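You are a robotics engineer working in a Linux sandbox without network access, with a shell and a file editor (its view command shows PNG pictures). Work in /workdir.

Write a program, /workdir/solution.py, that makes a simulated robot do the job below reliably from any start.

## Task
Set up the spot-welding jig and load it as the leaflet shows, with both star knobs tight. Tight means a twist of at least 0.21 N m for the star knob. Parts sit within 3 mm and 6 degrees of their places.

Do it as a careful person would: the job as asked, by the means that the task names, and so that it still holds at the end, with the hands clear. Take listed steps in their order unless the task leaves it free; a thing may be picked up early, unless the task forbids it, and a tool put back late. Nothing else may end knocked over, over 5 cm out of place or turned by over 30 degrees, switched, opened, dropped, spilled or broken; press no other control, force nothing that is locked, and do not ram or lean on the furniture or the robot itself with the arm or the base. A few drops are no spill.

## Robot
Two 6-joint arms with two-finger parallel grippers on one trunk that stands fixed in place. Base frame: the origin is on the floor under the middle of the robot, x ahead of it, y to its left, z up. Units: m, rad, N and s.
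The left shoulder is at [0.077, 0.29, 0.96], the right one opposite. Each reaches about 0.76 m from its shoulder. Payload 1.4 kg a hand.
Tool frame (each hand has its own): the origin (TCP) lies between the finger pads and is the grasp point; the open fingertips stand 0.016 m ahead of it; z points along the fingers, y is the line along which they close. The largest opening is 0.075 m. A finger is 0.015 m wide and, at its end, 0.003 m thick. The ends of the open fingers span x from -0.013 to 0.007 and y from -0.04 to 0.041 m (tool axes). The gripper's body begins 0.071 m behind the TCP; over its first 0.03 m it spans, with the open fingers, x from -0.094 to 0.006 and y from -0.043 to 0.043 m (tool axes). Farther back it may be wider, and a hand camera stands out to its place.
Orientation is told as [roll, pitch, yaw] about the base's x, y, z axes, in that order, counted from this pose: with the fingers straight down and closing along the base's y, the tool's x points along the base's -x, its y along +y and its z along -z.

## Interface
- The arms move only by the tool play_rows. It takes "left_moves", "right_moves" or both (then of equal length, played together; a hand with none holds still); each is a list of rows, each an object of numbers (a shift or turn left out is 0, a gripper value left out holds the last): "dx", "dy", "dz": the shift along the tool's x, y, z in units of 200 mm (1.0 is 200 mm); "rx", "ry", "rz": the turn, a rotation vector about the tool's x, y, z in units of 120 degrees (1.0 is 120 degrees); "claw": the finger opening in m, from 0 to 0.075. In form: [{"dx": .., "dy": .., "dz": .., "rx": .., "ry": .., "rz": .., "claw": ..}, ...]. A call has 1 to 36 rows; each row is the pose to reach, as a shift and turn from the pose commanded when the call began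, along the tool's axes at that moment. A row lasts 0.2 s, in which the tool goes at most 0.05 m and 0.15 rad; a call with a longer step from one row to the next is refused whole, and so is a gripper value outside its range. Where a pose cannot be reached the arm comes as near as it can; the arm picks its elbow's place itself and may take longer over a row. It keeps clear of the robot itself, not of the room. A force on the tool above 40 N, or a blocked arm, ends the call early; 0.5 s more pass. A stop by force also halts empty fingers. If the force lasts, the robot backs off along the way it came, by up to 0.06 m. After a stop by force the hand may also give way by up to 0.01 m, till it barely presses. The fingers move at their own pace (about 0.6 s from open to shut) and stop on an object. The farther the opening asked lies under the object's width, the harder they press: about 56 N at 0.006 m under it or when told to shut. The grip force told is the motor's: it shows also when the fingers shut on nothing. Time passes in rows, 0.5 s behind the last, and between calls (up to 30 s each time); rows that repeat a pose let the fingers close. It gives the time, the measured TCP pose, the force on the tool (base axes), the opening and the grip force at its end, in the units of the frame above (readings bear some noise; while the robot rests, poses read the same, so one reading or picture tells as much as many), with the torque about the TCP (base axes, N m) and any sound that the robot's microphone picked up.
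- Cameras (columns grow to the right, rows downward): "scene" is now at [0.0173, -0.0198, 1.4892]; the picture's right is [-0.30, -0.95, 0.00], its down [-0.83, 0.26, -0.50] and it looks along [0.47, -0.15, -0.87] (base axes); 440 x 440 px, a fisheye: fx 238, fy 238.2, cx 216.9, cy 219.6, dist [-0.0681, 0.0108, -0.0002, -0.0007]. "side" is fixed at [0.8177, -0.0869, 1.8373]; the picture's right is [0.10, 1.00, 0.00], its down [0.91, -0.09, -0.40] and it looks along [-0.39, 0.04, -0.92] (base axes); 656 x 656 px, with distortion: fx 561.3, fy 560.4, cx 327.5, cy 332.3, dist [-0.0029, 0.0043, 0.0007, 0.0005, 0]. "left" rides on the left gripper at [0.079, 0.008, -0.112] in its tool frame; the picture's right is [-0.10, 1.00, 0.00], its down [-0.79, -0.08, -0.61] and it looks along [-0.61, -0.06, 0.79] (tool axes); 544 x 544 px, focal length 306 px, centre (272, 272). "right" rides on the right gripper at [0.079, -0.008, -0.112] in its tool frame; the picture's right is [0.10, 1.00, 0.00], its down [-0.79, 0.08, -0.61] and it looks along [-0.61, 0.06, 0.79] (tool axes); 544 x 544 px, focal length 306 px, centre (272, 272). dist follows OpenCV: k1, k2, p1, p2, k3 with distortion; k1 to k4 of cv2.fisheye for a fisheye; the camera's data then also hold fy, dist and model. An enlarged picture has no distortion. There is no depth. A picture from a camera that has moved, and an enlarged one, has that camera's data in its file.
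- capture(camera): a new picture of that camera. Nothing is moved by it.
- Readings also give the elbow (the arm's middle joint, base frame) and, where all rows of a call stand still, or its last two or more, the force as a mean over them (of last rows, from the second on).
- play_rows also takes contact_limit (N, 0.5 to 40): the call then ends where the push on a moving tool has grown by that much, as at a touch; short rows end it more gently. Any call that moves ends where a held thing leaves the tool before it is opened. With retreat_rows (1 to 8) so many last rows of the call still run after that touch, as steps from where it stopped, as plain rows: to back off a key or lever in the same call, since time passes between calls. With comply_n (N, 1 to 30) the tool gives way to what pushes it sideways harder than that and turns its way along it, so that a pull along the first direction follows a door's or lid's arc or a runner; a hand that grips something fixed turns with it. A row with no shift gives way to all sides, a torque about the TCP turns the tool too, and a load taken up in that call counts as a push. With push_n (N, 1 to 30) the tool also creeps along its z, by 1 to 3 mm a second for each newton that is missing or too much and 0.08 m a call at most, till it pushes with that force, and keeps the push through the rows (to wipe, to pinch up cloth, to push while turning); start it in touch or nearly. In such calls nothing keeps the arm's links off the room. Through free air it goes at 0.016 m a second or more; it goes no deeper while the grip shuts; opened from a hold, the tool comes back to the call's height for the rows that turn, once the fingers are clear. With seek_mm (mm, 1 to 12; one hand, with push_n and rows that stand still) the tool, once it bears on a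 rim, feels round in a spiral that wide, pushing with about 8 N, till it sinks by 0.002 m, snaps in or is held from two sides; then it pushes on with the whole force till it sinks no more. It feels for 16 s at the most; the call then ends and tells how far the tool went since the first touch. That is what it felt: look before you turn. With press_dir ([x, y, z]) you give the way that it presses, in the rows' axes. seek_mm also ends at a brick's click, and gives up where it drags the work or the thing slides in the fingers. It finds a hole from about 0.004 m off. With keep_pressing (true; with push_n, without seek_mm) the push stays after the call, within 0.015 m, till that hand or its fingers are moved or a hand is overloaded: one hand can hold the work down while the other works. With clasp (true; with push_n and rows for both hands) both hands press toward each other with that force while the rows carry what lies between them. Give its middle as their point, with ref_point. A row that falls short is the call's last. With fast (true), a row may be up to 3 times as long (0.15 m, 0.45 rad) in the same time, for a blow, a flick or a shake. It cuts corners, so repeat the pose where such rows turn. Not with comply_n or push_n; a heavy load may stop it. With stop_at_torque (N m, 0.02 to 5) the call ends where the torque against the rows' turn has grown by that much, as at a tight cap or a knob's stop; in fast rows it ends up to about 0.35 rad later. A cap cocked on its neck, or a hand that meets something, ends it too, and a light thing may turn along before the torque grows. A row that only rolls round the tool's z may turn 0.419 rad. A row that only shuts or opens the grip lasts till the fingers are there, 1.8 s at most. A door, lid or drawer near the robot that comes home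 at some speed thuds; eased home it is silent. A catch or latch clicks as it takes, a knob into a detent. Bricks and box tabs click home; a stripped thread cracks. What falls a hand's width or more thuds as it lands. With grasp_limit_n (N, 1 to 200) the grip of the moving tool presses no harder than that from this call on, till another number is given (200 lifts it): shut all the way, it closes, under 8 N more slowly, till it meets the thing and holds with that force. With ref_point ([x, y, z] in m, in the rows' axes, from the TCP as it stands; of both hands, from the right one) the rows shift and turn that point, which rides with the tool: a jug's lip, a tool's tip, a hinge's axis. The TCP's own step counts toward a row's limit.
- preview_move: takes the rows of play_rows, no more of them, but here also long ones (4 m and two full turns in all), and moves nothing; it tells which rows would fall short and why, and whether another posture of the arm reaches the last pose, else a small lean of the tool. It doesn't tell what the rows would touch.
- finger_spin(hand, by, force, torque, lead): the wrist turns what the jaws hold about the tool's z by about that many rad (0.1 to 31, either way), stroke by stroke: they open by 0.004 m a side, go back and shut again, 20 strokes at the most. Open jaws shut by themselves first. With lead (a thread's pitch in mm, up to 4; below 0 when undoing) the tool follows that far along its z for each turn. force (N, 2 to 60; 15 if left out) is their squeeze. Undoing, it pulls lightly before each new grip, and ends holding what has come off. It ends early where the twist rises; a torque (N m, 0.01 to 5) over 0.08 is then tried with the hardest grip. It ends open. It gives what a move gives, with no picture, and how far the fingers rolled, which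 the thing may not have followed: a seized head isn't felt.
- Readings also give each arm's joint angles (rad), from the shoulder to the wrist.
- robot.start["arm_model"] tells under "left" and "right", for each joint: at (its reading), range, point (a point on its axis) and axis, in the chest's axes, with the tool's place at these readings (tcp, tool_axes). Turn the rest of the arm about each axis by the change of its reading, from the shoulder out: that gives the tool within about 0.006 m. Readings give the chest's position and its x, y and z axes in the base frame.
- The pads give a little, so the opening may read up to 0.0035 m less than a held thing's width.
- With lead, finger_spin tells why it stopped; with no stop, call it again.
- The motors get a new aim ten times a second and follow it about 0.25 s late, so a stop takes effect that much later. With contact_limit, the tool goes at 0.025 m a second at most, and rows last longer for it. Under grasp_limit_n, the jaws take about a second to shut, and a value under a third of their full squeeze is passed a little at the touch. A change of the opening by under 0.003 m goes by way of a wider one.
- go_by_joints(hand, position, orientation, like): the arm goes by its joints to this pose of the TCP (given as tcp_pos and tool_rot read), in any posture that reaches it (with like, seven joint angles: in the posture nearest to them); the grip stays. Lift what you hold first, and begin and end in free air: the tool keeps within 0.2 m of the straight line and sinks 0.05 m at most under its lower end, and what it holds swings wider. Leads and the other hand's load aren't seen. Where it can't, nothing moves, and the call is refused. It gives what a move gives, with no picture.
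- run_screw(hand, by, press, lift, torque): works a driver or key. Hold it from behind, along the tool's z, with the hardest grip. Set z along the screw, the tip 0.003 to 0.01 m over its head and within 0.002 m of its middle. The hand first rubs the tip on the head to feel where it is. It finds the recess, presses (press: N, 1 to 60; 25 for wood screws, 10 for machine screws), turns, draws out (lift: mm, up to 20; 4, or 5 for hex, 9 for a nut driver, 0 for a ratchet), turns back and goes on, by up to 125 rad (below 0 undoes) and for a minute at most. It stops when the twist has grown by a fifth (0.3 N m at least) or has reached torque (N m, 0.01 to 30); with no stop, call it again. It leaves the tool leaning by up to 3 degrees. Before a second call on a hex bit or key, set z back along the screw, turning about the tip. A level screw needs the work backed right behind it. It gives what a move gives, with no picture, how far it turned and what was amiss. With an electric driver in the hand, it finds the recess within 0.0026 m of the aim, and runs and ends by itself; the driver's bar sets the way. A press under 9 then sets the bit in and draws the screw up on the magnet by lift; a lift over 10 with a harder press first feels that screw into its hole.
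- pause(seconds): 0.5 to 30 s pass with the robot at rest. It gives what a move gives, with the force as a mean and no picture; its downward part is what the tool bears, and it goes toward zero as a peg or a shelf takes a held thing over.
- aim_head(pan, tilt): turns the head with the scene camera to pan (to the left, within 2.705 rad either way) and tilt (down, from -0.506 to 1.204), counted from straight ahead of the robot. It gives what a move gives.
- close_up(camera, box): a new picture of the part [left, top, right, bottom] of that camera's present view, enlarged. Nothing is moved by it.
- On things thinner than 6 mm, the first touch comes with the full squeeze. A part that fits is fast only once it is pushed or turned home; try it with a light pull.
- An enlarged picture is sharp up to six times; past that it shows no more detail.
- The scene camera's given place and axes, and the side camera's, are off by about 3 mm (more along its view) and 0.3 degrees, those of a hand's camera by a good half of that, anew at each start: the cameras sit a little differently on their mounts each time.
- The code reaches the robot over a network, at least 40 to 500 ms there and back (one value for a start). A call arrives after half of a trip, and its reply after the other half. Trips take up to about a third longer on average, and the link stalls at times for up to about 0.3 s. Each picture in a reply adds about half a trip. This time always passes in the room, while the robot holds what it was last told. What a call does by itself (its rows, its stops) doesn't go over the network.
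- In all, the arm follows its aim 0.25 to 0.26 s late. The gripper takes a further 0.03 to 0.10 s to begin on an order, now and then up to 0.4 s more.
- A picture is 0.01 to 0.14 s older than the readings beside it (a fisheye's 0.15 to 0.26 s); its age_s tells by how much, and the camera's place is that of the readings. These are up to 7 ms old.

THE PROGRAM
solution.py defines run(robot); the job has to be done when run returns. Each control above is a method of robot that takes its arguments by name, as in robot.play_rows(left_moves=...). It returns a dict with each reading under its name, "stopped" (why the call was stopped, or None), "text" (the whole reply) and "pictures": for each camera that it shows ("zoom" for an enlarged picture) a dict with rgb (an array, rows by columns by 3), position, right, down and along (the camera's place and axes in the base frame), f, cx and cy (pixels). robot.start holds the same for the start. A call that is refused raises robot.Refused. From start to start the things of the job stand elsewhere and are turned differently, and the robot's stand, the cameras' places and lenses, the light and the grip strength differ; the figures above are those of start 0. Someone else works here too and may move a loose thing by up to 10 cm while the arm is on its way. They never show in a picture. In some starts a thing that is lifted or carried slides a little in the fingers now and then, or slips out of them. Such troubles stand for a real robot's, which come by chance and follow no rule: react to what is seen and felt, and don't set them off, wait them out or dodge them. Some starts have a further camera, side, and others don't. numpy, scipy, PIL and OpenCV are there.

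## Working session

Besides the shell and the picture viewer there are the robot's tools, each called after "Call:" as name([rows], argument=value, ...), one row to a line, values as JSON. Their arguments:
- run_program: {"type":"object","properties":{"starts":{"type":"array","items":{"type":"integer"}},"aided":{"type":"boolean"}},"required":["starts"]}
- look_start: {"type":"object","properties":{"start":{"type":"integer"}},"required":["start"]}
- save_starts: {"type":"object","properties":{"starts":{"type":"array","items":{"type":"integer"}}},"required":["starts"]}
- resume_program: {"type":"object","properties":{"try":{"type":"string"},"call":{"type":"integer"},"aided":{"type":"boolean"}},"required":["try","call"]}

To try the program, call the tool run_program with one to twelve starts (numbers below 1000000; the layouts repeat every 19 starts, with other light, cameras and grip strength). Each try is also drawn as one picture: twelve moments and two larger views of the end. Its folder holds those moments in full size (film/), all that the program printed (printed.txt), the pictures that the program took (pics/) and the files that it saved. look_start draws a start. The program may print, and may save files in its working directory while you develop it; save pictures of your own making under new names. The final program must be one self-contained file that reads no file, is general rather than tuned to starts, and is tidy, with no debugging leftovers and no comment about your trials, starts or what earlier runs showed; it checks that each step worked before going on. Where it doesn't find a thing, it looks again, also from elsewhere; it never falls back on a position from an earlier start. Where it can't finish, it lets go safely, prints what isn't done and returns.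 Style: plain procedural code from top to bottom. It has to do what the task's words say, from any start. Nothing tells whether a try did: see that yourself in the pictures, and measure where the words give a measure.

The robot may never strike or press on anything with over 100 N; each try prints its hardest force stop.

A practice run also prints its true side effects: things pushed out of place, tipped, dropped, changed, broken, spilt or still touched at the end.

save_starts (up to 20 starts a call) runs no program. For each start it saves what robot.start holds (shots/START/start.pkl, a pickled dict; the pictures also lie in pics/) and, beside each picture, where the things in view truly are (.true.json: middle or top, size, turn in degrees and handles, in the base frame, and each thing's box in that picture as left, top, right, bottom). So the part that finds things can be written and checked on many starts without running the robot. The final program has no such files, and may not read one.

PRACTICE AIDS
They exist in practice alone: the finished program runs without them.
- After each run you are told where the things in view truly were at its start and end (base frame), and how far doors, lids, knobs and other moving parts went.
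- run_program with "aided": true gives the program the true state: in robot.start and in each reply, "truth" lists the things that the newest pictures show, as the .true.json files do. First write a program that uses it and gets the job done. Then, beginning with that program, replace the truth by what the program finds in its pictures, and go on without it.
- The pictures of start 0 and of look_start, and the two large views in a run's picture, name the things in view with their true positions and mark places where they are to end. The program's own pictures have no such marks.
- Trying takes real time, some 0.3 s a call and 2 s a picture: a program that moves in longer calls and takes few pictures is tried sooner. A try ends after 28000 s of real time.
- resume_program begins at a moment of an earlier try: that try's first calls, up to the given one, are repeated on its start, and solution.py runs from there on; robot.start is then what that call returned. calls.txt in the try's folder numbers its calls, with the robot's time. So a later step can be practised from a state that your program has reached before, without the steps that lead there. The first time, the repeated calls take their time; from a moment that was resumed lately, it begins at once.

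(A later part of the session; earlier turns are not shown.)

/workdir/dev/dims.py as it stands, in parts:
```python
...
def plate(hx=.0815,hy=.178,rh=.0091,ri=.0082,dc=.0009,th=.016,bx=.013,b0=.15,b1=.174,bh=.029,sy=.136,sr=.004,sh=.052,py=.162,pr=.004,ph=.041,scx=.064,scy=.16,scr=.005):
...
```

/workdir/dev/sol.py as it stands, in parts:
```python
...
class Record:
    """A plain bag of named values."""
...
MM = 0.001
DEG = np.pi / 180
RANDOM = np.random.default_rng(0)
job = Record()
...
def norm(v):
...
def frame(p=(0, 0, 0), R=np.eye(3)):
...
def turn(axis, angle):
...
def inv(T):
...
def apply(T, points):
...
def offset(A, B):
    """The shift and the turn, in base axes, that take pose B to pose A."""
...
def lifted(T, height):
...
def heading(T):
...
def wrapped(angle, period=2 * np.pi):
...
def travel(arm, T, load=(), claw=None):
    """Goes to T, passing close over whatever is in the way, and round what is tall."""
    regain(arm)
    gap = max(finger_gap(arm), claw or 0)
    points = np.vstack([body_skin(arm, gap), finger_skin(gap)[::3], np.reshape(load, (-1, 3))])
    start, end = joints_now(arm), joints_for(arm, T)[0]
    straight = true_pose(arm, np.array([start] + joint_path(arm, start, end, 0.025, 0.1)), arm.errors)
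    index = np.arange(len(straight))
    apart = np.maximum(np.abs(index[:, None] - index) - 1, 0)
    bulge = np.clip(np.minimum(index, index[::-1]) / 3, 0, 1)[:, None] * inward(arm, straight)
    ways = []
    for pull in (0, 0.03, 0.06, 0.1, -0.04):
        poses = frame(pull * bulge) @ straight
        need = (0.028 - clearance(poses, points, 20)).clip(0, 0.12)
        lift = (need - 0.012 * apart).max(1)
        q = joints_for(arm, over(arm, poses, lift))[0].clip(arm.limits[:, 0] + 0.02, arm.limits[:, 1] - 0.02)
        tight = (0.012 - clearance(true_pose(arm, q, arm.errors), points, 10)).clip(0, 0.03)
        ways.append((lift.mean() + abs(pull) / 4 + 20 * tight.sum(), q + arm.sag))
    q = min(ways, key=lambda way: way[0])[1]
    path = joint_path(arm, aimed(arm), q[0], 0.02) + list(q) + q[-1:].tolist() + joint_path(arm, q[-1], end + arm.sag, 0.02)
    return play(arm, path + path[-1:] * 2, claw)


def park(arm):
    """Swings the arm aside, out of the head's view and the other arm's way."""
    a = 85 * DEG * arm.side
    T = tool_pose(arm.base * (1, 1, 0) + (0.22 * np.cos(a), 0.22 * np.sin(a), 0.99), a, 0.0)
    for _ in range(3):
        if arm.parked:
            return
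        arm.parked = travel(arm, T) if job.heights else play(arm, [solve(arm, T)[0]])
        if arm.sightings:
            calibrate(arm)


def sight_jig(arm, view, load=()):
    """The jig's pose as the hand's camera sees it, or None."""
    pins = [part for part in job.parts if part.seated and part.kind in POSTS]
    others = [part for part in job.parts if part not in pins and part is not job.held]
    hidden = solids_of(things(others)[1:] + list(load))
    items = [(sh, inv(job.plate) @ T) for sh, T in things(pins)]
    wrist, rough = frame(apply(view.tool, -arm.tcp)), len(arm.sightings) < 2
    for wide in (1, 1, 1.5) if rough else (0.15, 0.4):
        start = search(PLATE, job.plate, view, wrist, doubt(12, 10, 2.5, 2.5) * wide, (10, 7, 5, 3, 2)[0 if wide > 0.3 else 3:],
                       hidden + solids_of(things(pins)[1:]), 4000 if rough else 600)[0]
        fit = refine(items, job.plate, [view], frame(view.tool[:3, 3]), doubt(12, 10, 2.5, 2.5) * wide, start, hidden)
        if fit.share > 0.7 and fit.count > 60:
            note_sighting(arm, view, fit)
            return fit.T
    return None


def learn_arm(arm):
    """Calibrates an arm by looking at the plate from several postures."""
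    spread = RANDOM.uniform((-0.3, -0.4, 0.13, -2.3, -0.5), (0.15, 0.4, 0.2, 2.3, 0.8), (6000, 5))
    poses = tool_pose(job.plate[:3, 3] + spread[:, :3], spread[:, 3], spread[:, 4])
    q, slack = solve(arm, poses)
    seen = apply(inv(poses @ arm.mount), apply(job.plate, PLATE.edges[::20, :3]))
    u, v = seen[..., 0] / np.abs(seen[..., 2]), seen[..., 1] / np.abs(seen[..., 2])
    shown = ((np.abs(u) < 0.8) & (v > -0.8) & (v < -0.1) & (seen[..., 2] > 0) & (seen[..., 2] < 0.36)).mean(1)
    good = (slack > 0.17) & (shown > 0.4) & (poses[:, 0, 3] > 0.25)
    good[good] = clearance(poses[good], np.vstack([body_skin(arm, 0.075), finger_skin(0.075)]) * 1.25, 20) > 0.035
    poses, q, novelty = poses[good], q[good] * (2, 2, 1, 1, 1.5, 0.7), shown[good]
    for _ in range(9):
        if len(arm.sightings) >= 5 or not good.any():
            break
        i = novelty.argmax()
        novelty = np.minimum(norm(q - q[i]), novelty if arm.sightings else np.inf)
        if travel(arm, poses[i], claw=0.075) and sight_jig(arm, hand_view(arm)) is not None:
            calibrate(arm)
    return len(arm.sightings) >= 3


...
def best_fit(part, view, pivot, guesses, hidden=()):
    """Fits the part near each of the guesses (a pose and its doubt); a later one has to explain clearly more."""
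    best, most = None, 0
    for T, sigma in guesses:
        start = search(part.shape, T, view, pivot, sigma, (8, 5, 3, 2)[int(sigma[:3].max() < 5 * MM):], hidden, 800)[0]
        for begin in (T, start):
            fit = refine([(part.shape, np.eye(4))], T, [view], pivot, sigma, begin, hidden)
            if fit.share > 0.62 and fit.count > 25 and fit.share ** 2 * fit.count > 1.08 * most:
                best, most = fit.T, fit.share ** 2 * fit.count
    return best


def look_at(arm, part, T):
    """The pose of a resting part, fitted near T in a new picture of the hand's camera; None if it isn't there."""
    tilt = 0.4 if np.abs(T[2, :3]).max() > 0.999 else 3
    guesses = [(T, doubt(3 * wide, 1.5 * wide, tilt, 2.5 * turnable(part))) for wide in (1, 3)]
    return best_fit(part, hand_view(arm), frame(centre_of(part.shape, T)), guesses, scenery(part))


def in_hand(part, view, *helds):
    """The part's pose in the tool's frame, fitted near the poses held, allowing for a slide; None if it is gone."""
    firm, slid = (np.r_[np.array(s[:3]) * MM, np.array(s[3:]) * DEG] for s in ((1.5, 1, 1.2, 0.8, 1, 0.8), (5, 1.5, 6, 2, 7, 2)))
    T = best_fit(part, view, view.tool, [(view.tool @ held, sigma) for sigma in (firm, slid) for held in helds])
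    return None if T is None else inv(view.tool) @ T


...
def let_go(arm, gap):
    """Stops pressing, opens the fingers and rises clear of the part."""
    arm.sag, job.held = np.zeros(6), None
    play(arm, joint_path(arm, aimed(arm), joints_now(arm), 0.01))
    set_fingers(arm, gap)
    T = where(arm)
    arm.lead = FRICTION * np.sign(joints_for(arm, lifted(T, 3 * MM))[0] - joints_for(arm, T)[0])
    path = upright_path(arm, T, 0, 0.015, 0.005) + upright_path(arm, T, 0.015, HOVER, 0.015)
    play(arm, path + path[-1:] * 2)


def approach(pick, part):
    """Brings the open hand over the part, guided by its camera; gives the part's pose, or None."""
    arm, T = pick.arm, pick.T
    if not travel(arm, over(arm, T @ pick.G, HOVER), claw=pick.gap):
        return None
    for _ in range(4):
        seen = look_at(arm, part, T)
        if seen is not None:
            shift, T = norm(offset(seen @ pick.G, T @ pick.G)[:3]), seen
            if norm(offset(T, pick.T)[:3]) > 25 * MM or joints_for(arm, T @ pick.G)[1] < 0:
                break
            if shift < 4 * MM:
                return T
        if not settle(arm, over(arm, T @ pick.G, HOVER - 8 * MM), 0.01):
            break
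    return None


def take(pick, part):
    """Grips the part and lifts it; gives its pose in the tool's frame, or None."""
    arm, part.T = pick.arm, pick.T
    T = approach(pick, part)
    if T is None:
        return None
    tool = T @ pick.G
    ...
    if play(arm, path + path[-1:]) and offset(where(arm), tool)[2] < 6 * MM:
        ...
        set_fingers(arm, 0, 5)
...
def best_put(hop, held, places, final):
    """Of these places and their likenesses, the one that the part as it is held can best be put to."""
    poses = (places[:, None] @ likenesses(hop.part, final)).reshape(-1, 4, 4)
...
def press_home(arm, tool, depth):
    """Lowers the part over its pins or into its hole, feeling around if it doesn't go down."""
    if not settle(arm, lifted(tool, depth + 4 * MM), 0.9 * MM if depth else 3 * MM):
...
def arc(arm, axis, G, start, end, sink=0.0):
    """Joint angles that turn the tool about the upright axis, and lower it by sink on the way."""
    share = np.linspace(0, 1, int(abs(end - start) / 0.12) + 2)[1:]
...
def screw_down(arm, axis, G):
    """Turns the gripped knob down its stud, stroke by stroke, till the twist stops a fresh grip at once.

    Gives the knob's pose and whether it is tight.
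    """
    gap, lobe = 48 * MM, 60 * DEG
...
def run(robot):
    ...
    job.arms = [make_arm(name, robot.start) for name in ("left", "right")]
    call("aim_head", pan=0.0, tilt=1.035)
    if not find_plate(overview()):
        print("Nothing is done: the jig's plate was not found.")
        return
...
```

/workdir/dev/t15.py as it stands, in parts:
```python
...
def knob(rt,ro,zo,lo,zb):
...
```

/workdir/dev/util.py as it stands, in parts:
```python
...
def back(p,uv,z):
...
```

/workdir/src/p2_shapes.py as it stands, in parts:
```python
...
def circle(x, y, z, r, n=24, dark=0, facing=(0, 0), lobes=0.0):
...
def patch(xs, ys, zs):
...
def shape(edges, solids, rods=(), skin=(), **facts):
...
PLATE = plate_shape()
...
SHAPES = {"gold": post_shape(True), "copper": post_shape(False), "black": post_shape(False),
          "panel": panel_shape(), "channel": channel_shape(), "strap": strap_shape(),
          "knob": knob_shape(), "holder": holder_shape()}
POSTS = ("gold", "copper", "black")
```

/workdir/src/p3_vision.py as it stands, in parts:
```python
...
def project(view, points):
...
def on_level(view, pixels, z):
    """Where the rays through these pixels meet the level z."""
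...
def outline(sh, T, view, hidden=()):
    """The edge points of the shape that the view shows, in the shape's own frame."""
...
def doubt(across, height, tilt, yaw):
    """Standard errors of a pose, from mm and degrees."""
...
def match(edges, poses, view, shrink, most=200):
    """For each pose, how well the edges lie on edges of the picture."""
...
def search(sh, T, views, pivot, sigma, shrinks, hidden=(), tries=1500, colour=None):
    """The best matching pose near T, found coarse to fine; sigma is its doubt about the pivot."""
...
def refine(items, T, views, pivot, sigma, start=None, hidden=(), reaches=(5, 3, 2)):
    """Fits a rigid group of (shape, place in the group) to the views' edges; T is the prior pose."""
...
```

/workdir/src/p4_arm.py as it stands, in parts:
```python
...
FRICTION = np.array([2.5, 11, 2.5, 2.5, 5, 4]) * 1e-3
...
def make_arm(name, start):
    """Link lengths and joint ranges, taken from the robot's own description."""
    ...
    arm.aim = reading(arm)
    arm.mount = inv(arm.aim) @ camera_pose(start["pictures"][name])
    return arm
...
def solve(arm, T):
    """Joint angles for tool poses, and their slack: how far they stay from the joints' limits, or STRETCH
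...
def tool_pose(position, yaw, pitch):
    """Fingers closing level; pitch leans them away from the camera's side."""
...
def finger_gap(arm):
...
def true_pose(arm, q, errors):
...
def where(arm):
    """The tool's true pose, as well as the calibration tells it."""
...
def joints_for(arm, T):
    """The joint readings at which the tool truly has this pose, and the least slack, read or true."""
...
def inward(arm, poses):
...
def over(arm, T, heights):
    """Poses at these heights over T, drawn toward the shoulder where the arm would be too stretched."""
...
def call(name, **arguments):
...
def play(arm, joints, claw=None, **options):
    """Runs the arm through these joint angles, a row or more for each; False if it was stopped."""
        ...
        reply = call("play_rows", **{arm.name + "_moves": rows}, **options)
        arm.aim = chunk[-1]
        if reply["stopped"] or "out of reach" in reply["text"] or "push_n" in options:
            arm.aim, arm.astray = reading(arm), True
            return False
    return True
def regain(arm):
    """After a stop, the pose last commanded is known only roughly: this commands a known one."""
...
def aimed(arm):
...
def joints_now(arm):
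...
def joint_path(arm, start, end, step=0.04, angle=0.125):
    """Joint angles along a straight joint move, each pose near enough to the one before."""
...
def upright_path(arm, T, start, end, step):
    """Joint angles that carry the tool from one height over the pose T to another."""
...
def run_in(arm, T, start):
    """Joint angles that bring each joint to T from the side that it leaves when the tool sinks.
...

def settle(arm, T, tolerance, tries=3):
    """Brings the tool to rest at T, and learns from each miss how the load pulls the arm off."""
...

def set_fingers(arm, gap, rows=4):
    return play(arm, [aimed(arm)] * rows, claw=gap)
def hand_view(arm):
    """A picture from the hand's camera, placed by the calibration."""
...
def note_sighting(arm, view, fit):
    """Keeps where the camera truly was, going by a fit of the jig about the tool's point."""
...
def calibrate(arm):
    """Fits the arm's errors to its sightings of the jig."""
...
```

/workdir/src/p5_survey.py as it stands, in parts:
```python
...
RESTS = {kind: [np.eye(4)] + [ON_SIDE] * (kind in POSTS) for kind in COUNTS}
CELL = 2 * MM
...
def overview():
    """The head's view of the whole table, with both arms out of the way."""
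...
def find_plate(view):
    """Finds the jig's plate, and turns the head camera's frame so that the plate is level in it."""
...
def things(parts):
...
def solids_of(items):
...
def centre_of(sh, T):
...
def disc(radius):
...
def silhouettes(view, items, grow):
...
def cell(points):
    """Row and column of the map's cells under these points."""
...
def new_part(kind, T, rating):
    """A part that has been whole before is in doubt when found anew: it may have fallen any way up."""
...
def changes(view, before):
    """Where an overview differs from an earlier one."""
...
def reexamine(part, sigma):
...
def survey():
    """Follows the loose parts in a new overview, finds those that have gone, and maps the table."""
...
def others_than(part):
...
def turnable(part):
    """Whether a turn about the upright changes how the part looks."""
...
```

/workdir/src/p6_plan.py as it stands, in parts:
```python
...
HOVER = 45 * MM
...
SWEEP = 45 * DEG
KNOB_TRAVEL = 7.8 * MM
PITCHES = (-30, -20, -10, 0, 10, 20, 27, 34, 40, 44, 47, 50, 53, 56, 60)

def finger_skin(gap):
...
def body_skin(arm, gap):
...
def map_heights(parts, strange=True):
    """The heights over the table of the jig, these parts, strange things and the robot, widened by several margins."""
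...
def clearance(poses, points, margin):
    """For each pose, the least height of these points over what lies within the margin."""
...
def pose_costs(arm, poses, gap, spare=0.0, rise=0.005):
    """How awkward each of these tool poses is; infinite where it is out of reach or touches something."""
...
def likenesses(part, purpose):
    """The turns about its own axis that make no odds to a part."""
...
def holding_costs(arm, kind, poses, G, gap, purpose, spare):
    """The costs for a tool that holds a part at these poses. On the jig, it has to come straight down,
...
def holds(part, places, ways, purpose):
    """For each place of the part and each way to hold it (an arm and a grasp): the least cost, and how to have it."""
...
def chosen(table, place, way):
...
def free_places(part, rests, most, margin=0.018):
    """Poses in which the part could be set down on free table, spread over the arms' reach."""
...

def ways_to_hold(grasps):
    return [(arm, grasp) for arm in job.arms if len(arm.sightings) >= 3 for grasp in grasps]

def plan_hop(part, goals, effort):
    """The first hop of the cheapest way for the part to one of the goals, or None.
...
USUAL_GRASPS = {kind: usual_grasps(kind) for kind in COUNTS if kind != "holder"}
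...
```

```bash
cd /workdir && python3 - <<'E'
f='src/p4_arm.py'; s=open(f).read()
s=s.replace('''        arm.aim = chunk[-1]
        if reply["stopped"] or''','''        arm.aim = chunk[-1]
        if "left the tool" in str(reply["stopped"]):
            job.held = None
        if reply["stopped"] or''')
a=s.index('def settle(arm'); b=s.index('def set_fingers')
s=s[:a]+'''def learn_sag(arm, T, share):
    """Learns from the miss of the pose T how the load pulls the arm off."""
    arm.sag = (arm.sag + share * (joints_for(arm, T)[0] - joints_now(arm))).clip(-0.04, 0.04)


def settle(arm, T, tolerance, tries=3):
    """Brings the tool to rest at T; False if something holds it back."""
    for _ in range(tries):
        path = run_in(arm, T, aimed(arm))
        if not play(arm, path + path[-1:]) or norm(offset(T, where(arm))[:2]) > 14 * MM:
            return False
        learn_sag(arm, T, 0.5)
        miss = offset(T, where(arm))
        if max(norm(miss[:2]), abs(miss[2]) / 2) < tolerance:
            break
    return True


def rise(arm, height):
    """Lifts the tool straight up from where it is; False if it was stopped."""
    T = where(arm)
    arm.lead = FRICTION * np.sign(joints_for(arm, lifted(T, 3 * MM))[0] - joints_for(arm, T)[0])
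    path = upright_path(arm, T, 0, 0.018, 0.005) + upright_path(arm, T, 0.018, height, 0.012)
    if not play(arm, path + path[-1:] * 2):
        return False
    if job.held:
        learn_sag(arm, over(arm, T, height), 0.7)
    return True


'''+s[b:]
open(f,'w').write(s)
E
cat > src/p7_act.py <<'E'


# ---------------------------------------------------------------- moving the arms over the table

def travel(arm, T, load=(), claw=None):
    """Goes to T, passing close over whatever is in the way, and round what is tall."""
    regain(arm)
    gap = max(finger_gap(arm), claw or 0)
    points = np.vstack([body_skin(arm, gap), finger_skin(gap)[::3], np.reshape(load, (-1, 3))])
    start, end = joints_now(arm), joints_for(arm, T)[0]
    straight = true_pose(arm, np.array([start] + joint_path(arm, start, end, 0.025, 0.1)), arm.errors)
    index = np.arange(len(straight))
    apart = np.maximum(np.abs(index[:, None] - index) - 1, 0)
    bulge = np.clip(np.minimum(index, index[::-1]) / 3, 0, 1)[:, None] * inward(arm, straight)
    ways = []
    for pull in (0, 0.03, 0.06, 0.1, -0.04):
        poses = frame(pull * bulge) @ straight
        need = (0.028 - clearance(poses, points, 20)).clip(0, 0.12)
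        lift = (need - 0.012 * apart).max(1)
        q = joints_for(arm, over(arm, poses, lift))[0].clip(arm.limits[:, 0] + 0.02, arm.limits[:, 1] - 0.02)
        tight = (0.012 - clearance(true_pose(arm, q, arm.errors), points, 10)).clip(0, 0.03)
        ways.append((lift.mean() + abs(pull) / 4 + 20 * tight.sum(), q + arm.sag))
    q = min(ways, key=lambda way: way[0])[1]
    path = joint_path(arm, aimed(arm), q[0], 0.02) + list(q) + q[-1:].tolist() + joint_path(arm, q[-1], end + arm.sag, 0.02)
    return play(arm, path + path[-1:] * 2, claw)


def park(arm):
    """Swings the arm aside, out of the head's view and the other arm's way."""
    a = 85 * DEG * arm.side
    T = tool_pose(arm.base * (1, 1, 0) + (0.22 * np.cos(a), 0.22 * np.sin(a), 0.99), a, 0.0)
    for _ in range(3):
        if arm.parked:
            return
        arm.parked = travel(arm, T) if job.heights else play(arm, [solve(arm, T)[0]])
        if arm.sightings:
            calibrate(arm)


def viewpoints(arm, points, far):
    """Poses in free air from which the hand's camera looks down on these points, and the share that each shows."""
    spread = RANDOM.uniform((-0.3, -0.4, 0.13, -2.3, -0.5), (0.15, 0.4, 0.2, 2.3, 0.8), (8000, 5))
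    poses = tool_pose(np.r_[points[:, :2].mean(0), job.plate[2, 3]] + spread[:, :3], spread[:, 3], spread[:, 4])
    seen = apply(inv(poses @ arm.mount), points)
    u, v = seen[..., 0] / np.abs(seen[..., 2]), seen[..., 1] / np.abs(seen[..., 2])
    shown = ((np.abs(u) < 0.8) & (v > -0.8) & (v < -0.1) & (seen[..., 2] > 0) & (seen[..., 2] < far)).mean(1)
    good = (solve(arm, poses)[1] > 0.17) & (shown > 0.4) & (poses[:, 0, 3] > 0.25)
    good[good] = clearance(poses[good], np.vstack([body_skin(arm, 0.075), finger_skin(0.075)]) * 1.25, 20) > 0.035
    return poses[good], shown[good]


def sight_jig(arm, view, load=()):
    """The jig's pose as the hand's camera sees it, or None."""
    posts = [part for part in job.parts if part.seated and part.kind in POSTS]
    others = [part for part in job.parts if part not in posts and part is not job.held]
    hidden = solids_of(things(others)[1:] + list(load))
    items = [(sh, inv(job.plate) @ T) for sh, T in things(posts)]
    wrist, rough = frame(apply(view.tool, -arm.tcp)), len(arm.sightings) < 2
    for wide in (1, 1, 1.5) if rough else (0.15, 0.4):
        sigma, shrinks = doubt(12, 10, 2.5, 2.5) * wide, (10, 7, 5, 3, 2) if wide > 0.3 else (3, 2)
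        start = search(PLATE, job.plate, [view], wrist, sigma, shrinks, hidden + solids_of(things(posts)[1:]),
                       4000 if rough else 600)[0]
        fit = refine(items, job.plate, [view], frame(view.tool[:3, 3]), sigma, start, hidden)
        if fit.share > 0.7 and fit.count > 60:
            note_sighting(arm, view, fit)
            return fit.T
    return None


def learn_arm(arm):
    """Calibrates an arm by looking at the plate from several postures."""
    poses, novelty = viewpoints(arm, apply(job.plate, PLATE.edges[::20, :3]), 0.36)
    q = solve(arm, poses)[0] * (2, 2, 1, 1, 1.5, 0.7)
    for _ in range(min(9, len(poses))):
        if len(arm.sightings) >= 5:
            break
        i = novelty.argmax()
        novelty = np.minimum(norm(q - q[i]), novelty if arm.sightings else np.inf)
        if travel(arm, poses[i], claw=0.075) and sight_jig(arm, hand_view(arm)) is not None:
            calibrate(arm)
    park(arm)


# ---------------------------------------------------------------- taking and setting down a part

def best_fit(part, view, pivot, guesses, hidden=()):
    """Fits the part near each of the guesses (a pose and its doubt); a later one has to explain clearly more."""
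    best, most = None, 0
    for T, sigma in guesses:
        start = search(part.shape, T, [view], pivot, sigma, (8, 5, 3, 2)[int(sigma[:3].max() < 5 * MM):], hidden, 800)[0]
        for begin in (T, start):
            fit = refine([(part.shape, np.eye(4))], T, [view], pivot, sigma, begin, hidden)
            if fit.share > 0.62 and fit.count > 25 and fit.share ** 2 * fit.count > 1.08 * most:
                best, most = fit.T, fit.share ** 2 * fit.count
    return best


def look_at(arm, part, T):
    """The pose of a resting part, fitted near T in a new picture of the hand's camera; None if it isn't there."""
    tilt, yaw = 0.4 if np.abs(T[2, :3]).max() > 0.999 else 3, 2.5 * turnable(part)
    guesses = [(T, doubt(3, 1.5, tilt, yaw)), (T, doubt(9, 4.5, tilt, yaw))] + [(T, doubt(2, 3, tilt, 15))] * (part.kind == "knob")
    return best_fit(part, hand_view(arm), frame(centre_of(part.shape, T)), guesses, solids_of(things(others_than(part))))


def in_hand(part, view, *helds):
    """The part's pose in the tool's frame, fitted near the poses held, allowing for a slide; None if it is gone."""
    firm, slid, swung = np.array([(1.5, 1, 1.2, 0.8, 1, 0.8), (5, 1.5, 6, 2, 7, 2), (6, 2, 8, 4, 20, 4)]) * np.repeat((MM, DEG), 3)
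    for sigmas in ((firm, slid), (swung, swung)):
        T = best_fit(part, view, view.tool, [(view.tool @ held, sigma) for sigma in sigmas for held in helds])
        if T is not None:
            return inv(view.tool) @ T
    return None


def holding(pick):
    return job.held is not None and abs(finger_gap(pick.arm) - pick.grasp.width) < 6 * MM


def let_go(arm, gap):
    """Stops pressing, opens the fingers and rises clear of the part."""
    arm.sag, job.held = np.zeros(6), None
    play(arm, joint_path(arm, aimed(arm), joints_now(arm), 0.01))
    set_fingers(arm, gap)
    rise(arm, HOVER)


def lower(arm, part, held):
    """Lowers the part, wherever it is, till it rests."""
    T = where(arm)
    drop = np.clip(clearance(T[None], apply(held, part.shape.edges[:, :3]), 2)[0], 0, 0.12)
    path = upright_path(arm, T, 0, -drop - MM, 5 * MM)
    play(arm, path + path[-1:])


def approach(pick, part):
    """Brings the open hand over the part, guided by its camera; gives the part's pose, or None."""
    arm, T = pick.arm, pick.T
    if not travel(arm, over(arm, T @ pick.G, HOVER), claw=pick.gap):
        return None
    for _ in range(4):
        seen = look_at(arm, part, T)
        if seen is not None:
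            shift, T = norm(offset(seen @ pick.G, T @ pick.G)[:3]), seen
            if norm(offset(T, pick.T)[:3]) > 25 * MM or joints_for(arm, T @ pick.G)[1] < 0:
                break
            if shift < 4 * MM:
                return T
        if not settle(arm, over(arm, T @ pick.G, HOVER - 8 * MM), 0.01):
            break
    part.sure = False
    return None


def grip(pick, part):
    """Closes the fingers on the part; gives the pose in which it was seen, or None."""
    arm, T = pick.arm, approach(pick, part)
    if T is None:
        return None
    tool = T @ pick.G
    path = run_in(arm, over(arm, tool, 30 * MM), aimed(arm)) + upright_path(arm, tool, 30 * MM, 1 * MM, 4 * MM)
    if not play(arm, path + path[-1:]) or offset(where(arm), tool)[2] > 6 * MM:
        return None
    if norm(offset(where(arm), tool)[:3]) > 2.5 * MM:
        settle(arm, tool, 2 * MM, 2)
    set_fingers(arm, 0, 5)
    job.held = part
    return T if holding(pick) else None


def take(pick, part):
    """Grips the part and lifts it; gives its pose in the tool's frame, or None."""
    arm, T = pick.arm, grip(pick, part)
    if T is None:
        return None
    seen = inv(where(arm)) @ T
    helds = [frame(offset(seen, inv(pick.G))[:3] * (1, 0, 1)) @ inv(pick.grasp.G)] + [seen] * (pick.G is not pick.grasp.G)
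    held = in_hand(part, hand_view(arm), *helds) if rise(arm, HOVER) and holding(pick) else None
    if held is None and holding(pick):
        lower(arm, part, helds[0])
    return held


def best_put(hop, held, places, purpose):
    """Of these places and their likenesses, the one that the part as it is held can best be put to."""
    poses = (places[:, None] @ likenesses(hop.part, purpose)).reshape(-1, 4, 4)
    cost = holding_costs(hop.pick.arm, hop.part.kind, lifted(poses, 2 * MM), inv(held), hop.put.gap, purpose, -0.015)
    return poses[cost.argmin()] if np.isfinite(cost).any() else None


def press_home(arm, tool, depth):
    """Lowers the part over its pins or into its hole, feeling around if it doesn't go down."""
    if not settle(arm, lifted(tool, depth + 4 * MM), 0.9 * MM if depth else 3 * MM):
        return False
    path = upright_path(arm, tool, depth + 4 * MM, max(depth - 5 * MM, 0), 1.5 * MM)
    path += upright_path(arm, tool, max(depth - 5 * MM, 0), -3 * MM, 3 * MM)
    play(arm, path + path[-1:])
    if depth and job.held and offset(where(arm), tool)[2] > min(2.5 * MM, depth / 2):
        play(arm, [aimed(arm)] * 2, push_n=8, seek_mm=6, press_dir=(-arm.aim[2, :3]).tolist())
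    return offset(where(arm), tool)[2] < (3 if depth else 6) * MM


def put(hop, held, goal, depth):
    """Carries the part to the goal and sets it there, still in the grip; on the jig it sinks by depth over its guide.

    Gives the pose held, and the goal as the hand saw it, or None if it was missed.
    """
    arm, part, target = hop.pick.arm, hop.part, goal
    presses, near = 0, False
    for _ in range(7):
        tool = target @ inv(held)
        if holding(hop.pick) and not near:
            near = travel(arm, over(arm, tool, depth + 22 * MM), apply(held, part.shape.edges[::3, :3]))
        if not holding(hop.pick) or presses == 3:
            break
        if near and settle(arm, over(arm, tool, depth + 14 * MM), 2.5 * MM, 2):
            view = hand_view(arm)
            seen = in_hand(part, view, held)
            held = held if seen is None else seen
            jig = sight_jig(arm, view, [(part.shape, view.tool @ held)]) if depth else None
            target = target if jig is None else jig @ inv(job.plate) @ goal
            change = offset(target @ inv(held), tool)
            if (depth and seen is None) or norm(change[:3]) > 4 * MM or norm(change[3:]) > 2.5 * DEG:
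                continue
            if press_home(arm, target @ inv(held), depth):
                return held, target
            presses += 1
        near = False
        if holding(hop.pick):
            rise(arm, 30 * MM)
    return held, None


# ---------------------------------------------------------------- the knobs

THREAD = 1.25 * MM / (2 * np.pi)
TWIST = 0.45


def arc(arm, axis, G, start, end, sink=0.0):
    """Joint angles that turn the tool about the upright axis, and lower it by sink on the way."""
    share = np.linspace(0, 1, int(abs(end - start) / 0.12) + 2)[1:]
    poses = frame(-sink * share[:, None] * Z) @ axis @ turn(Z, start + (end - start) * share) @ G
    return list(joints_for(arm, poses)[0] + arm.sag)


def screw_down(arm, axis, G):
    """Turns the gripped knob down its stud, stroke by stroke, till the twist stops a fresh grip at once.

    Gives the knob's pose and whether that stop came.
    """
    gap, lobe = 48 * MM, 60 * DEG
    angles = np.arange(-180, 181, 5) * DEG
    down = np.clip(axis[2, 3] - job.plate[2, 3] - KNOB_SEAT, 0, KNOB_TRAVEL)
    free = np.isfinite(sum(pose_costs(arm, lifted(axis, -h) @ turn(Z, angles) @ G, gap, 0.01) for h in (0, down)))
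    high = max(angles[36 + np.r_[free[36:], False].argmin() - 1], SWEEP)
    low = min(angles[36 - np.r_[free[36::-1], False].argmin() + 1], -SWEEP)
    stroke = np.clip((high - low + 0.01) // lobe, 1, 3) * lobe
    end = min((high + low - stroke) / 2, -SWEEP)
    at, stops, dip, lowest = 0, 0, 0, axis[2, 3] - down - 3.5 * MM
    while axis[2, 3] > lowest and stops < 5 and abs(finger_gap(arm) - SHAPES["knob"].width) < 5 * MM:
        regain(arm)
        path = arc(arm, lifted(axis, -2 * MM - dip), G, at, end, THREAD * (at - end))
        stopped = not play(arm, path, stop_at_torque=TWIST)
        turned = np.pi / 2 + wrapped(heading(axis) + at - heading(where(arm) @ inv(G)) - np.pi / 2) if stopped else at - end
        axis, at = lifted(axis, -THREAD * turned), at - turned
        if stops and turned < 25 * DEG and "torque" in str(job.reply["stopped"]):
            return axis @ turn(Z, at), True
        stops += stopped
        set_fingers(arm, gap, 3)
        regain(arm)
        start = at + max((end + stroke + 0.01 - at) // lobe, 0) * lobe
        path = arc(arm, lifted(axis, -dip), G, at, start)
        play(arm, path + path[-1:])
        dip = np.clip(dip + 0.4 * (offset(where(arm), axis @ turn(Z, start) @ G)[2] - 2 * MM), -2 * MM, 5 * MM)
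        set_fingers(arm, 0, 1)
        at = start
    return axis @ turn(Z, at), False


# ---------------------------------------------------------------- finding a part that fell or was moved

def lying(*angles):
    return list(turn(X, np.array(angles) * DEG))


FALLEN = {"panel": lying(0, 171), "channel": lying(0, 90, 180), "strap": lying(0, 90), "knob": lying(0, 44, 90, 180),
          "gold": lying(0, 90), "copper": lying(0, 90, 180), "black": lying(0, 90, 180)}


def suspects(kind):
    """Pixels of the overview at which a lost part of this kind may lie, the likeliest first."""
    view, odd = job.view, ~job.colours["wood"]
    if kind in job.whole:
        odd &= changes(view, job.whole[kind]) & (silhouettes(view, things([p for p in job.parts if not p.seated])[1:], 2) == 0)
    else:
        odd &= silhouettes(view, things(job.parts), 4) == 0
    odd = cv2.morphologyEx(cv2.morphologyEx(odd.astype(np.uint8), cv2.MORPH_OPEN, disc(1)), cv2.MORPH_CLOSE, disc(5))
    count, labels = cv2.connectedComponents(odd)
    weights, found = job.colours[kind] + 0.1, []
    area = np.prod(np.ptp(SHAPES[kind].corners[:, :2], axis=0)) * (view.f / norm(view.T[:3, 3] - job.plate[:3, 3])) ** 2
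    for blob in (labels == label for label in range(1, count)):
        pixel = np.average(np.argwhere(blob)[:, ::-1], 0, weights[blob])
        if 25 < blob.sum() < 8 * area and cv2.dilate(job.top, disc(8))[cell(on_level(view, pixel[None], job.table + 0.02)[0])]:
            found.append((min(weights[blob].sum(), area) * min(2 * area / blob.sum(), 1), pixel))
    return [pixel for _, pixel in sorted(found, key=lambda pair: -pair[0])]


def dropped(sh, attitude, pixel):
    """The pose in which a thing of this attitude shows at the overview's pixel and rests on what lies there."""
    levels = job.table + np.arange(0.002, 0.11, 0.002)
    poses = frame(np.vstack([on_level(job.view, pixel[None], z) for z in levels])) @ attitude @ frame(-Z * sh.middle)
    return poses[(clearance(poses, np.vstack([sh.skin, sh.edges[:, :3]]), 2) > -2 * MM).argmax()]


def view_from_above(spot, size):
    """A picture of this spot from the hand that sees it best, or None."""
    points, options = spot + patch((-0.5, 0, 0.5), (-0.5, 0, 0.5), 0) * size, []
    for arm in calibrated():
        poses, shown = viewpoints(arm, points, 0.36)
        away = spot - (poses @ arm.mount)[:, :3, 3]
        options += zip(shown - 2 * norm(away) - norm(away[:, :2]), [arm] * len(poses), poses)
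    if not options:
        return None
    _, arm, T = sorted(options, key=lambda option: -option[0])[RANDOM.integers(min(len(options), 20))]
    travel(arm, T, claw=0.075)
    view = hand_view(arm)
    view.zoom = 2
    park(arm)
    return view


def identify(kind, pixel, guesses):
    """Fits a part, any way up, near a pixel of the overview and in a picture from the hand; None if none is there."""
    sh, size = SHAPES[kind], np.ptp(SHAPES[kind].corners, axis=0).max()
    map_heights(job.parts, strange=False)
    spot = centre_of(sh, dropped(sh, np.eye(4), pixel))
    starts = [(T, doubt(1.5, 1.5, 1.5, 3)) for T in guesses if norm(centre_of(sh, T) - spot) < size / 2 + 0.025]
    for rest in FALLEN[kind]:
        turns = sh.turns if abs(rest[2, 2]) > 0.999 or sh.turns == 2 and kind == "panel" else 1
        for yaw in np.arange(0, 359 / turns, 20) * DEG if turns else [0]:
            starts.append((dropped(sh, turn(Z, yaw) @ rest, pixel), doubt(size / MM / 12 + 2, 5, 8, 9)))
    cv2.circle(job.strange, [int(i) for i in cell(spot)[::-1]], int(size / 2 / CELL), spot[2] - job.table + 0.03, -1)
    map_heights(job.parts)
    close = view_from_above(spot, size + 0.04)
    if close is None:
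        return None
    views, hidden, colour = [job.view, close], solids_of(things(job.parts)), job.colours[kind]
    for shrinks, kept in (((4, 3, 2) if size > 0.07 else (2, 2, 1), 8), ((2, 1, 1), 4)):
        found = [(*search(sh, T, views, frame(centre_of(sh, T)), sigma, shrinks, hidden, 500, colour), sigma) for T, sigma in starts]
        starts = [(T, sigma / 2) for T, _, sigma in sorted(found, key=lambda entry: -entry[1])[:kept]]
    fits = [refine([(sh, np.eye(4))], T, views, frame(centre_of(sh, T)), doubt(2, 2, 3, 3), hidden=hidden) for T, _ in starts]
    best = max(fits, key=lambda fit: fit.share ** 2 * np.mean([match(outline(sh, fit.T, v, hidden), fit.T[None], v, v.zoom) for v in views]))
    return best.T if best.share > 0.7 and best.count > 60 else None


def look_for(step):
    """Takes a close look at a part that is in doubt, or at the likeliest place of one that is lost."""
    part = next((part for part in job.parts if part.kind == step.kind and not part.sure), None)
    if part:
        job.parts.remove(part)
        pixels, guesses = project(job.view, centre_of(part.shape, part.T)[None]), [part.T]
    else:
        pixels, guesses = suspects(step.kind), []
    T = None
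    if len(pixels):
        T = identify(step.kind, pixels[step.searches % len(pixels)], guesses + list(open_slots(step)))
    if T is not None:
        part = new_part(step.kind, T, 0)
    step.searches += T is None
    if part:
        job.parts.append(part)
        part.sure, part.rating = True, reexamine(part, doubt(0.5, 0, 0, 0)).rating
        check_seat(part, part.T, open_slots(step))


# ---------------------------------------------------------------- the job

def slot(x, y, z, yaw=0):
    return frame(np.array((x, y, z)) * MM) @ turn(Z, yaw * DEG)


# The leaflet's steps: kind of part, its places on the plate, and how deep it goes over its guide.
STEPS = [("gold", [slot(x, y, -14) for x in (-50, 50) for y in (-50, 50)], 14 * MM),
         ("copper", [slot(0, y, -14) for y in (-50, 50)], 14 * MM),
         ("black", [slot(0, y, -14) for y in (-100, 100)], 14 * MM),
         ("panel", [slot(0, 0, 28)], 14 * MM),
         ("channel", [slot(0, y, 29.2) for y in (-50, 50)], 13 * MM),
         ("strap", [slot(0, 133 * s, 29.2, 90 * s) for s in (-1, 1)], 22.5 * MM),
         ("knob", [slot(0, 136 * s, (KNOB_SEAT + KNOB_TRAVEL) / MM) for s in (-1, 1)], 2.6 * MM)]


def open_slots(step):
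    seated = [part.T for part in job.parts if part.kind == step.kind and part.seated]
    return np.array([T for T in step.slots if all(norm(offset(T, other)[:2]) > 0.01 for other in seated)])


def slack_knobs():
    return [part for part in job.parts if part.kind == "knob" and part.seated and not part.tight]


def finished(step):
    return len(open_slots(step)) == 0 and not (step.kind == "knob" and slack_knobs())


def check_seat(part, seen, slots):
    """Notes whether the part, as it was seen, sits at one of these places. A knob may be anywhere on its stud."""
    part.seated, travel = False, KNOB_TRAVEL * (part.kind == "knob")
    for place in slots if seen is not None else ():
        poses = place @ likenesses(part, "seat")
        misses = offset(seen, poses)
        i = norm(misses[:, 3:]).argmin()
        sunk = np.clip(-misses[i, 2], 0, travel)
        if norm(misses[i, :2]) < 4 * MM and abs(misses[i, 2] + sunk) < 4 * MM and norm(misses[i, 3:]) < 9 * DEG:
            part.seated, part.T = True, lifted(poses[i], -sunk)


def finish_knob(pick, knob, axis, G, place):
    """Screws the gripped knob down and lets go. It is tight if the twist rose, and it was felt or is seen to be down."""
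    felt, stopped = screw_down(pick.arm, axis, G)
    let_go(pick.arm, 48 * MM)
    seat = job.plate[2, 3] + KNOB_SEAT
    knob.T = frame(np.r_[place[:2, 3], max(felt[2, 3], seat)]) @ turn(Z, heading(felt))
    seen = look_at(pick.arm, knob, knob.T)
    knob.tight = stopped and min(T[2, 3] for T in (felt, seen) if T is not None) < seat + 2.5 * MM
    check_seat(knob, knob.T if knob.tight else seen, [place])


def tighten(knob):
    """Grips a knob that sits on its stud, and screws it down."""
    table = holds(knob, knob.T[None], ways_to_hold(USUAL_GRASPS["knob"]), "screw")
    if np.isinf(table.costs).all():
        return
    pick, job.handled = chosen(table, 0, table.costs[0].argmin()), knob
    job.failures.append((pick.arm.name, pick.T @ pick.G))
    T = grip(pick, knob)
    map_heights(others_than(knob))
    if T is None:
        let_go(pick.arm, pick.gap)
    else:
        finish_knob(pick, knob, T, inv(T) @ where(pick.arm), knob.T)


def set_aside(hop, held):
    """Sets a part that won't go to its place down on the table."""
    goal = best_put(hop, held, free_places(hop.part, RESTS[hop.part.kind], 24), "stage")
    hop.part.T, hop.part.sure = hop.pick.T if goal is None else goal, False
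    held, reached = put(hop, held, hop.part.T, 0)
    if reached is None and holding(hop.pick):
        lower(hop.pick.arm, hop.part, held)


def carry_out(hop, depth):
    """Makes one hop, and looks whether a part that was to be seated is so."""
    arm, part, seating = hop.pick.arm, hop.part, hop.put.purpose == "seat"
    job.handled, part.T = part, hop.pick.T
    map_heights(job.parts)
    held, reached = take(hop.pick, part), None
    if held is None:
        job.failures.append((arm.name, hop.pick.T @ hop.pick.G))
        let_go(arm, hop.pick.gap)
        return
    map_heights(others_than(part))
    goal = best_put(hop, held, hop.put.T[None], hop.put.purpose)
    if goal is not None:
        held, reached = put(hop, held, goal, depth * seating)
    if reached is None:
        if holding(hop.pick):
            job.failures.append((arm.name, hop.put.T @ hop.put.G))
            set_aside(hop, held)
        let_go(arm, hop.put.gap)
    elif seating and part.kind == "knob":
        finish_knob(hop.pick, part, reached, inv(held), goal)
    else:
        let_go(arm, hop.put.gap)
        part.T, part.sure = goal, hop.put.purpose != "tip"
        if seating:
            check_seat(part, look_at(arm, part, goal), [goal])
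    if reached is not None and seating:
        part.sure = part.seated


def best_hop(parts, goals):
    for effort, enough in ((0, 6), (1, np.inf), (2, np.inf)):
        hops = [hop for hop in (plan_hop(part, goals, effort) for part in parts) if hop and hop.cost < enough]
        if hops:
            return min(hops, key=lambda hop: hop.cost)
    return None


def advance(step):
    """Does the next thing that this step needs; False if there is nothing that can be done."""
    parts = [part for part in job.parts if part.kind == step.kind]
    if (len(parts) < len(step.slots) and step.searches < 4) or not all(part.sure for part in parts):
        look_for(step)
    elif step.kind == "knob" and slack_knobs():
        tighten(slack_knobs()[0])
    else:
        loose, goals = [part for part in parts if not part.seated], open_slots(step)
        askew = [part for part in loose if apply(part.T, part.shape.corners)[:, 2].min() > job.table + 8 * MM]
        hop = best_hop(askew, goals) or best_hop(loose, goals)
        if hop is None:
            return False
        carry_out(hop, step.depth)
    map_heights(job.parts)
    return True


def work(steps):
    """Goes on with the first step that is unfinished, till none is left or it has had its share of tries."""
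    while not all(finished(step) for step in steps):
        step = next(step for step in steps if not finished(step))
        if step.tries > 6 * len(step.slots) + 12:
            return
        step.tries += 1
        if not advance(step):
            step.tries += 5
            map_heights(job.parts)
            for arm in job.arms:
                learn_arm(arm)
        survey()


def begin():
    """Finds the jig and the parts and calibrates the arms; False if the jig isn't found."""
    for tilt in (1.035, 0.9, 1.17):
        call("aim_head", pan=0.0, tilt=tilt)
        job.view = overview()
        if find_plate(job.view):
            survey()
            for arm in job.arms:
                learn_arm(arm)
            survey()
            return True
    return False


def run(robot):
    job.robot, job.reply, job.levelling = robot, robot.start, np.eye(4)
    job.lens = {key: robot.start["pictures"]["scene"][key] for key in ("f", "cx", "cy", "dist")}
    job.parts, job.failures, job.heights, job.whole, job.held, job.handled = [], [], {}, {}, None, None
    job.arms = [make_arm(name, robot.start) for name in ("left", "right")]
    if not begin():
        print("Nothing is done: the jig's plate was not found.")
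        return
    steps = [Record(kind=kind, slots=job.plate @ np.array(slots), depth=depth, tries=0, searches=0) for kind, slots, depth in STEPS]
    try:
        work(steps)
    except robot.Refused as refusal:
        print("The robot refused a move:", refusal)
        give_up()
    left = [step.kind for step in steps if not finished(step)]
    print("Not done: " + ", ".join(left) if left else "The jig is set up and loaded, and both knobs are tight.")
E
python3 - <<'E'
f='/workdir/src/p6_plan.py'; s=open(f).read()
s=s.replace("KNOB_TRAVEL = 7.8 * MM\n","KNOB_SEAT = 41.2 * MM\nKNOB_TRAVEL = 7.8 * MM\n")
s=s.replace('''def ways_to_hold(grasps):
    return [(arm, grasp) for arm in job.arms if len(arm.sightings) >= 3 for grasp in grasps]''','''def calibrated():
    return [arm for arm in job.arms if len(arm.sightings) >= 3]


def ways_to_hold(grasps):
    return [(arm, grasp) for arm in calibrated() for grasp in grasps]''')
open(f,'w').write(s)
E
```

```text
(no output)
```

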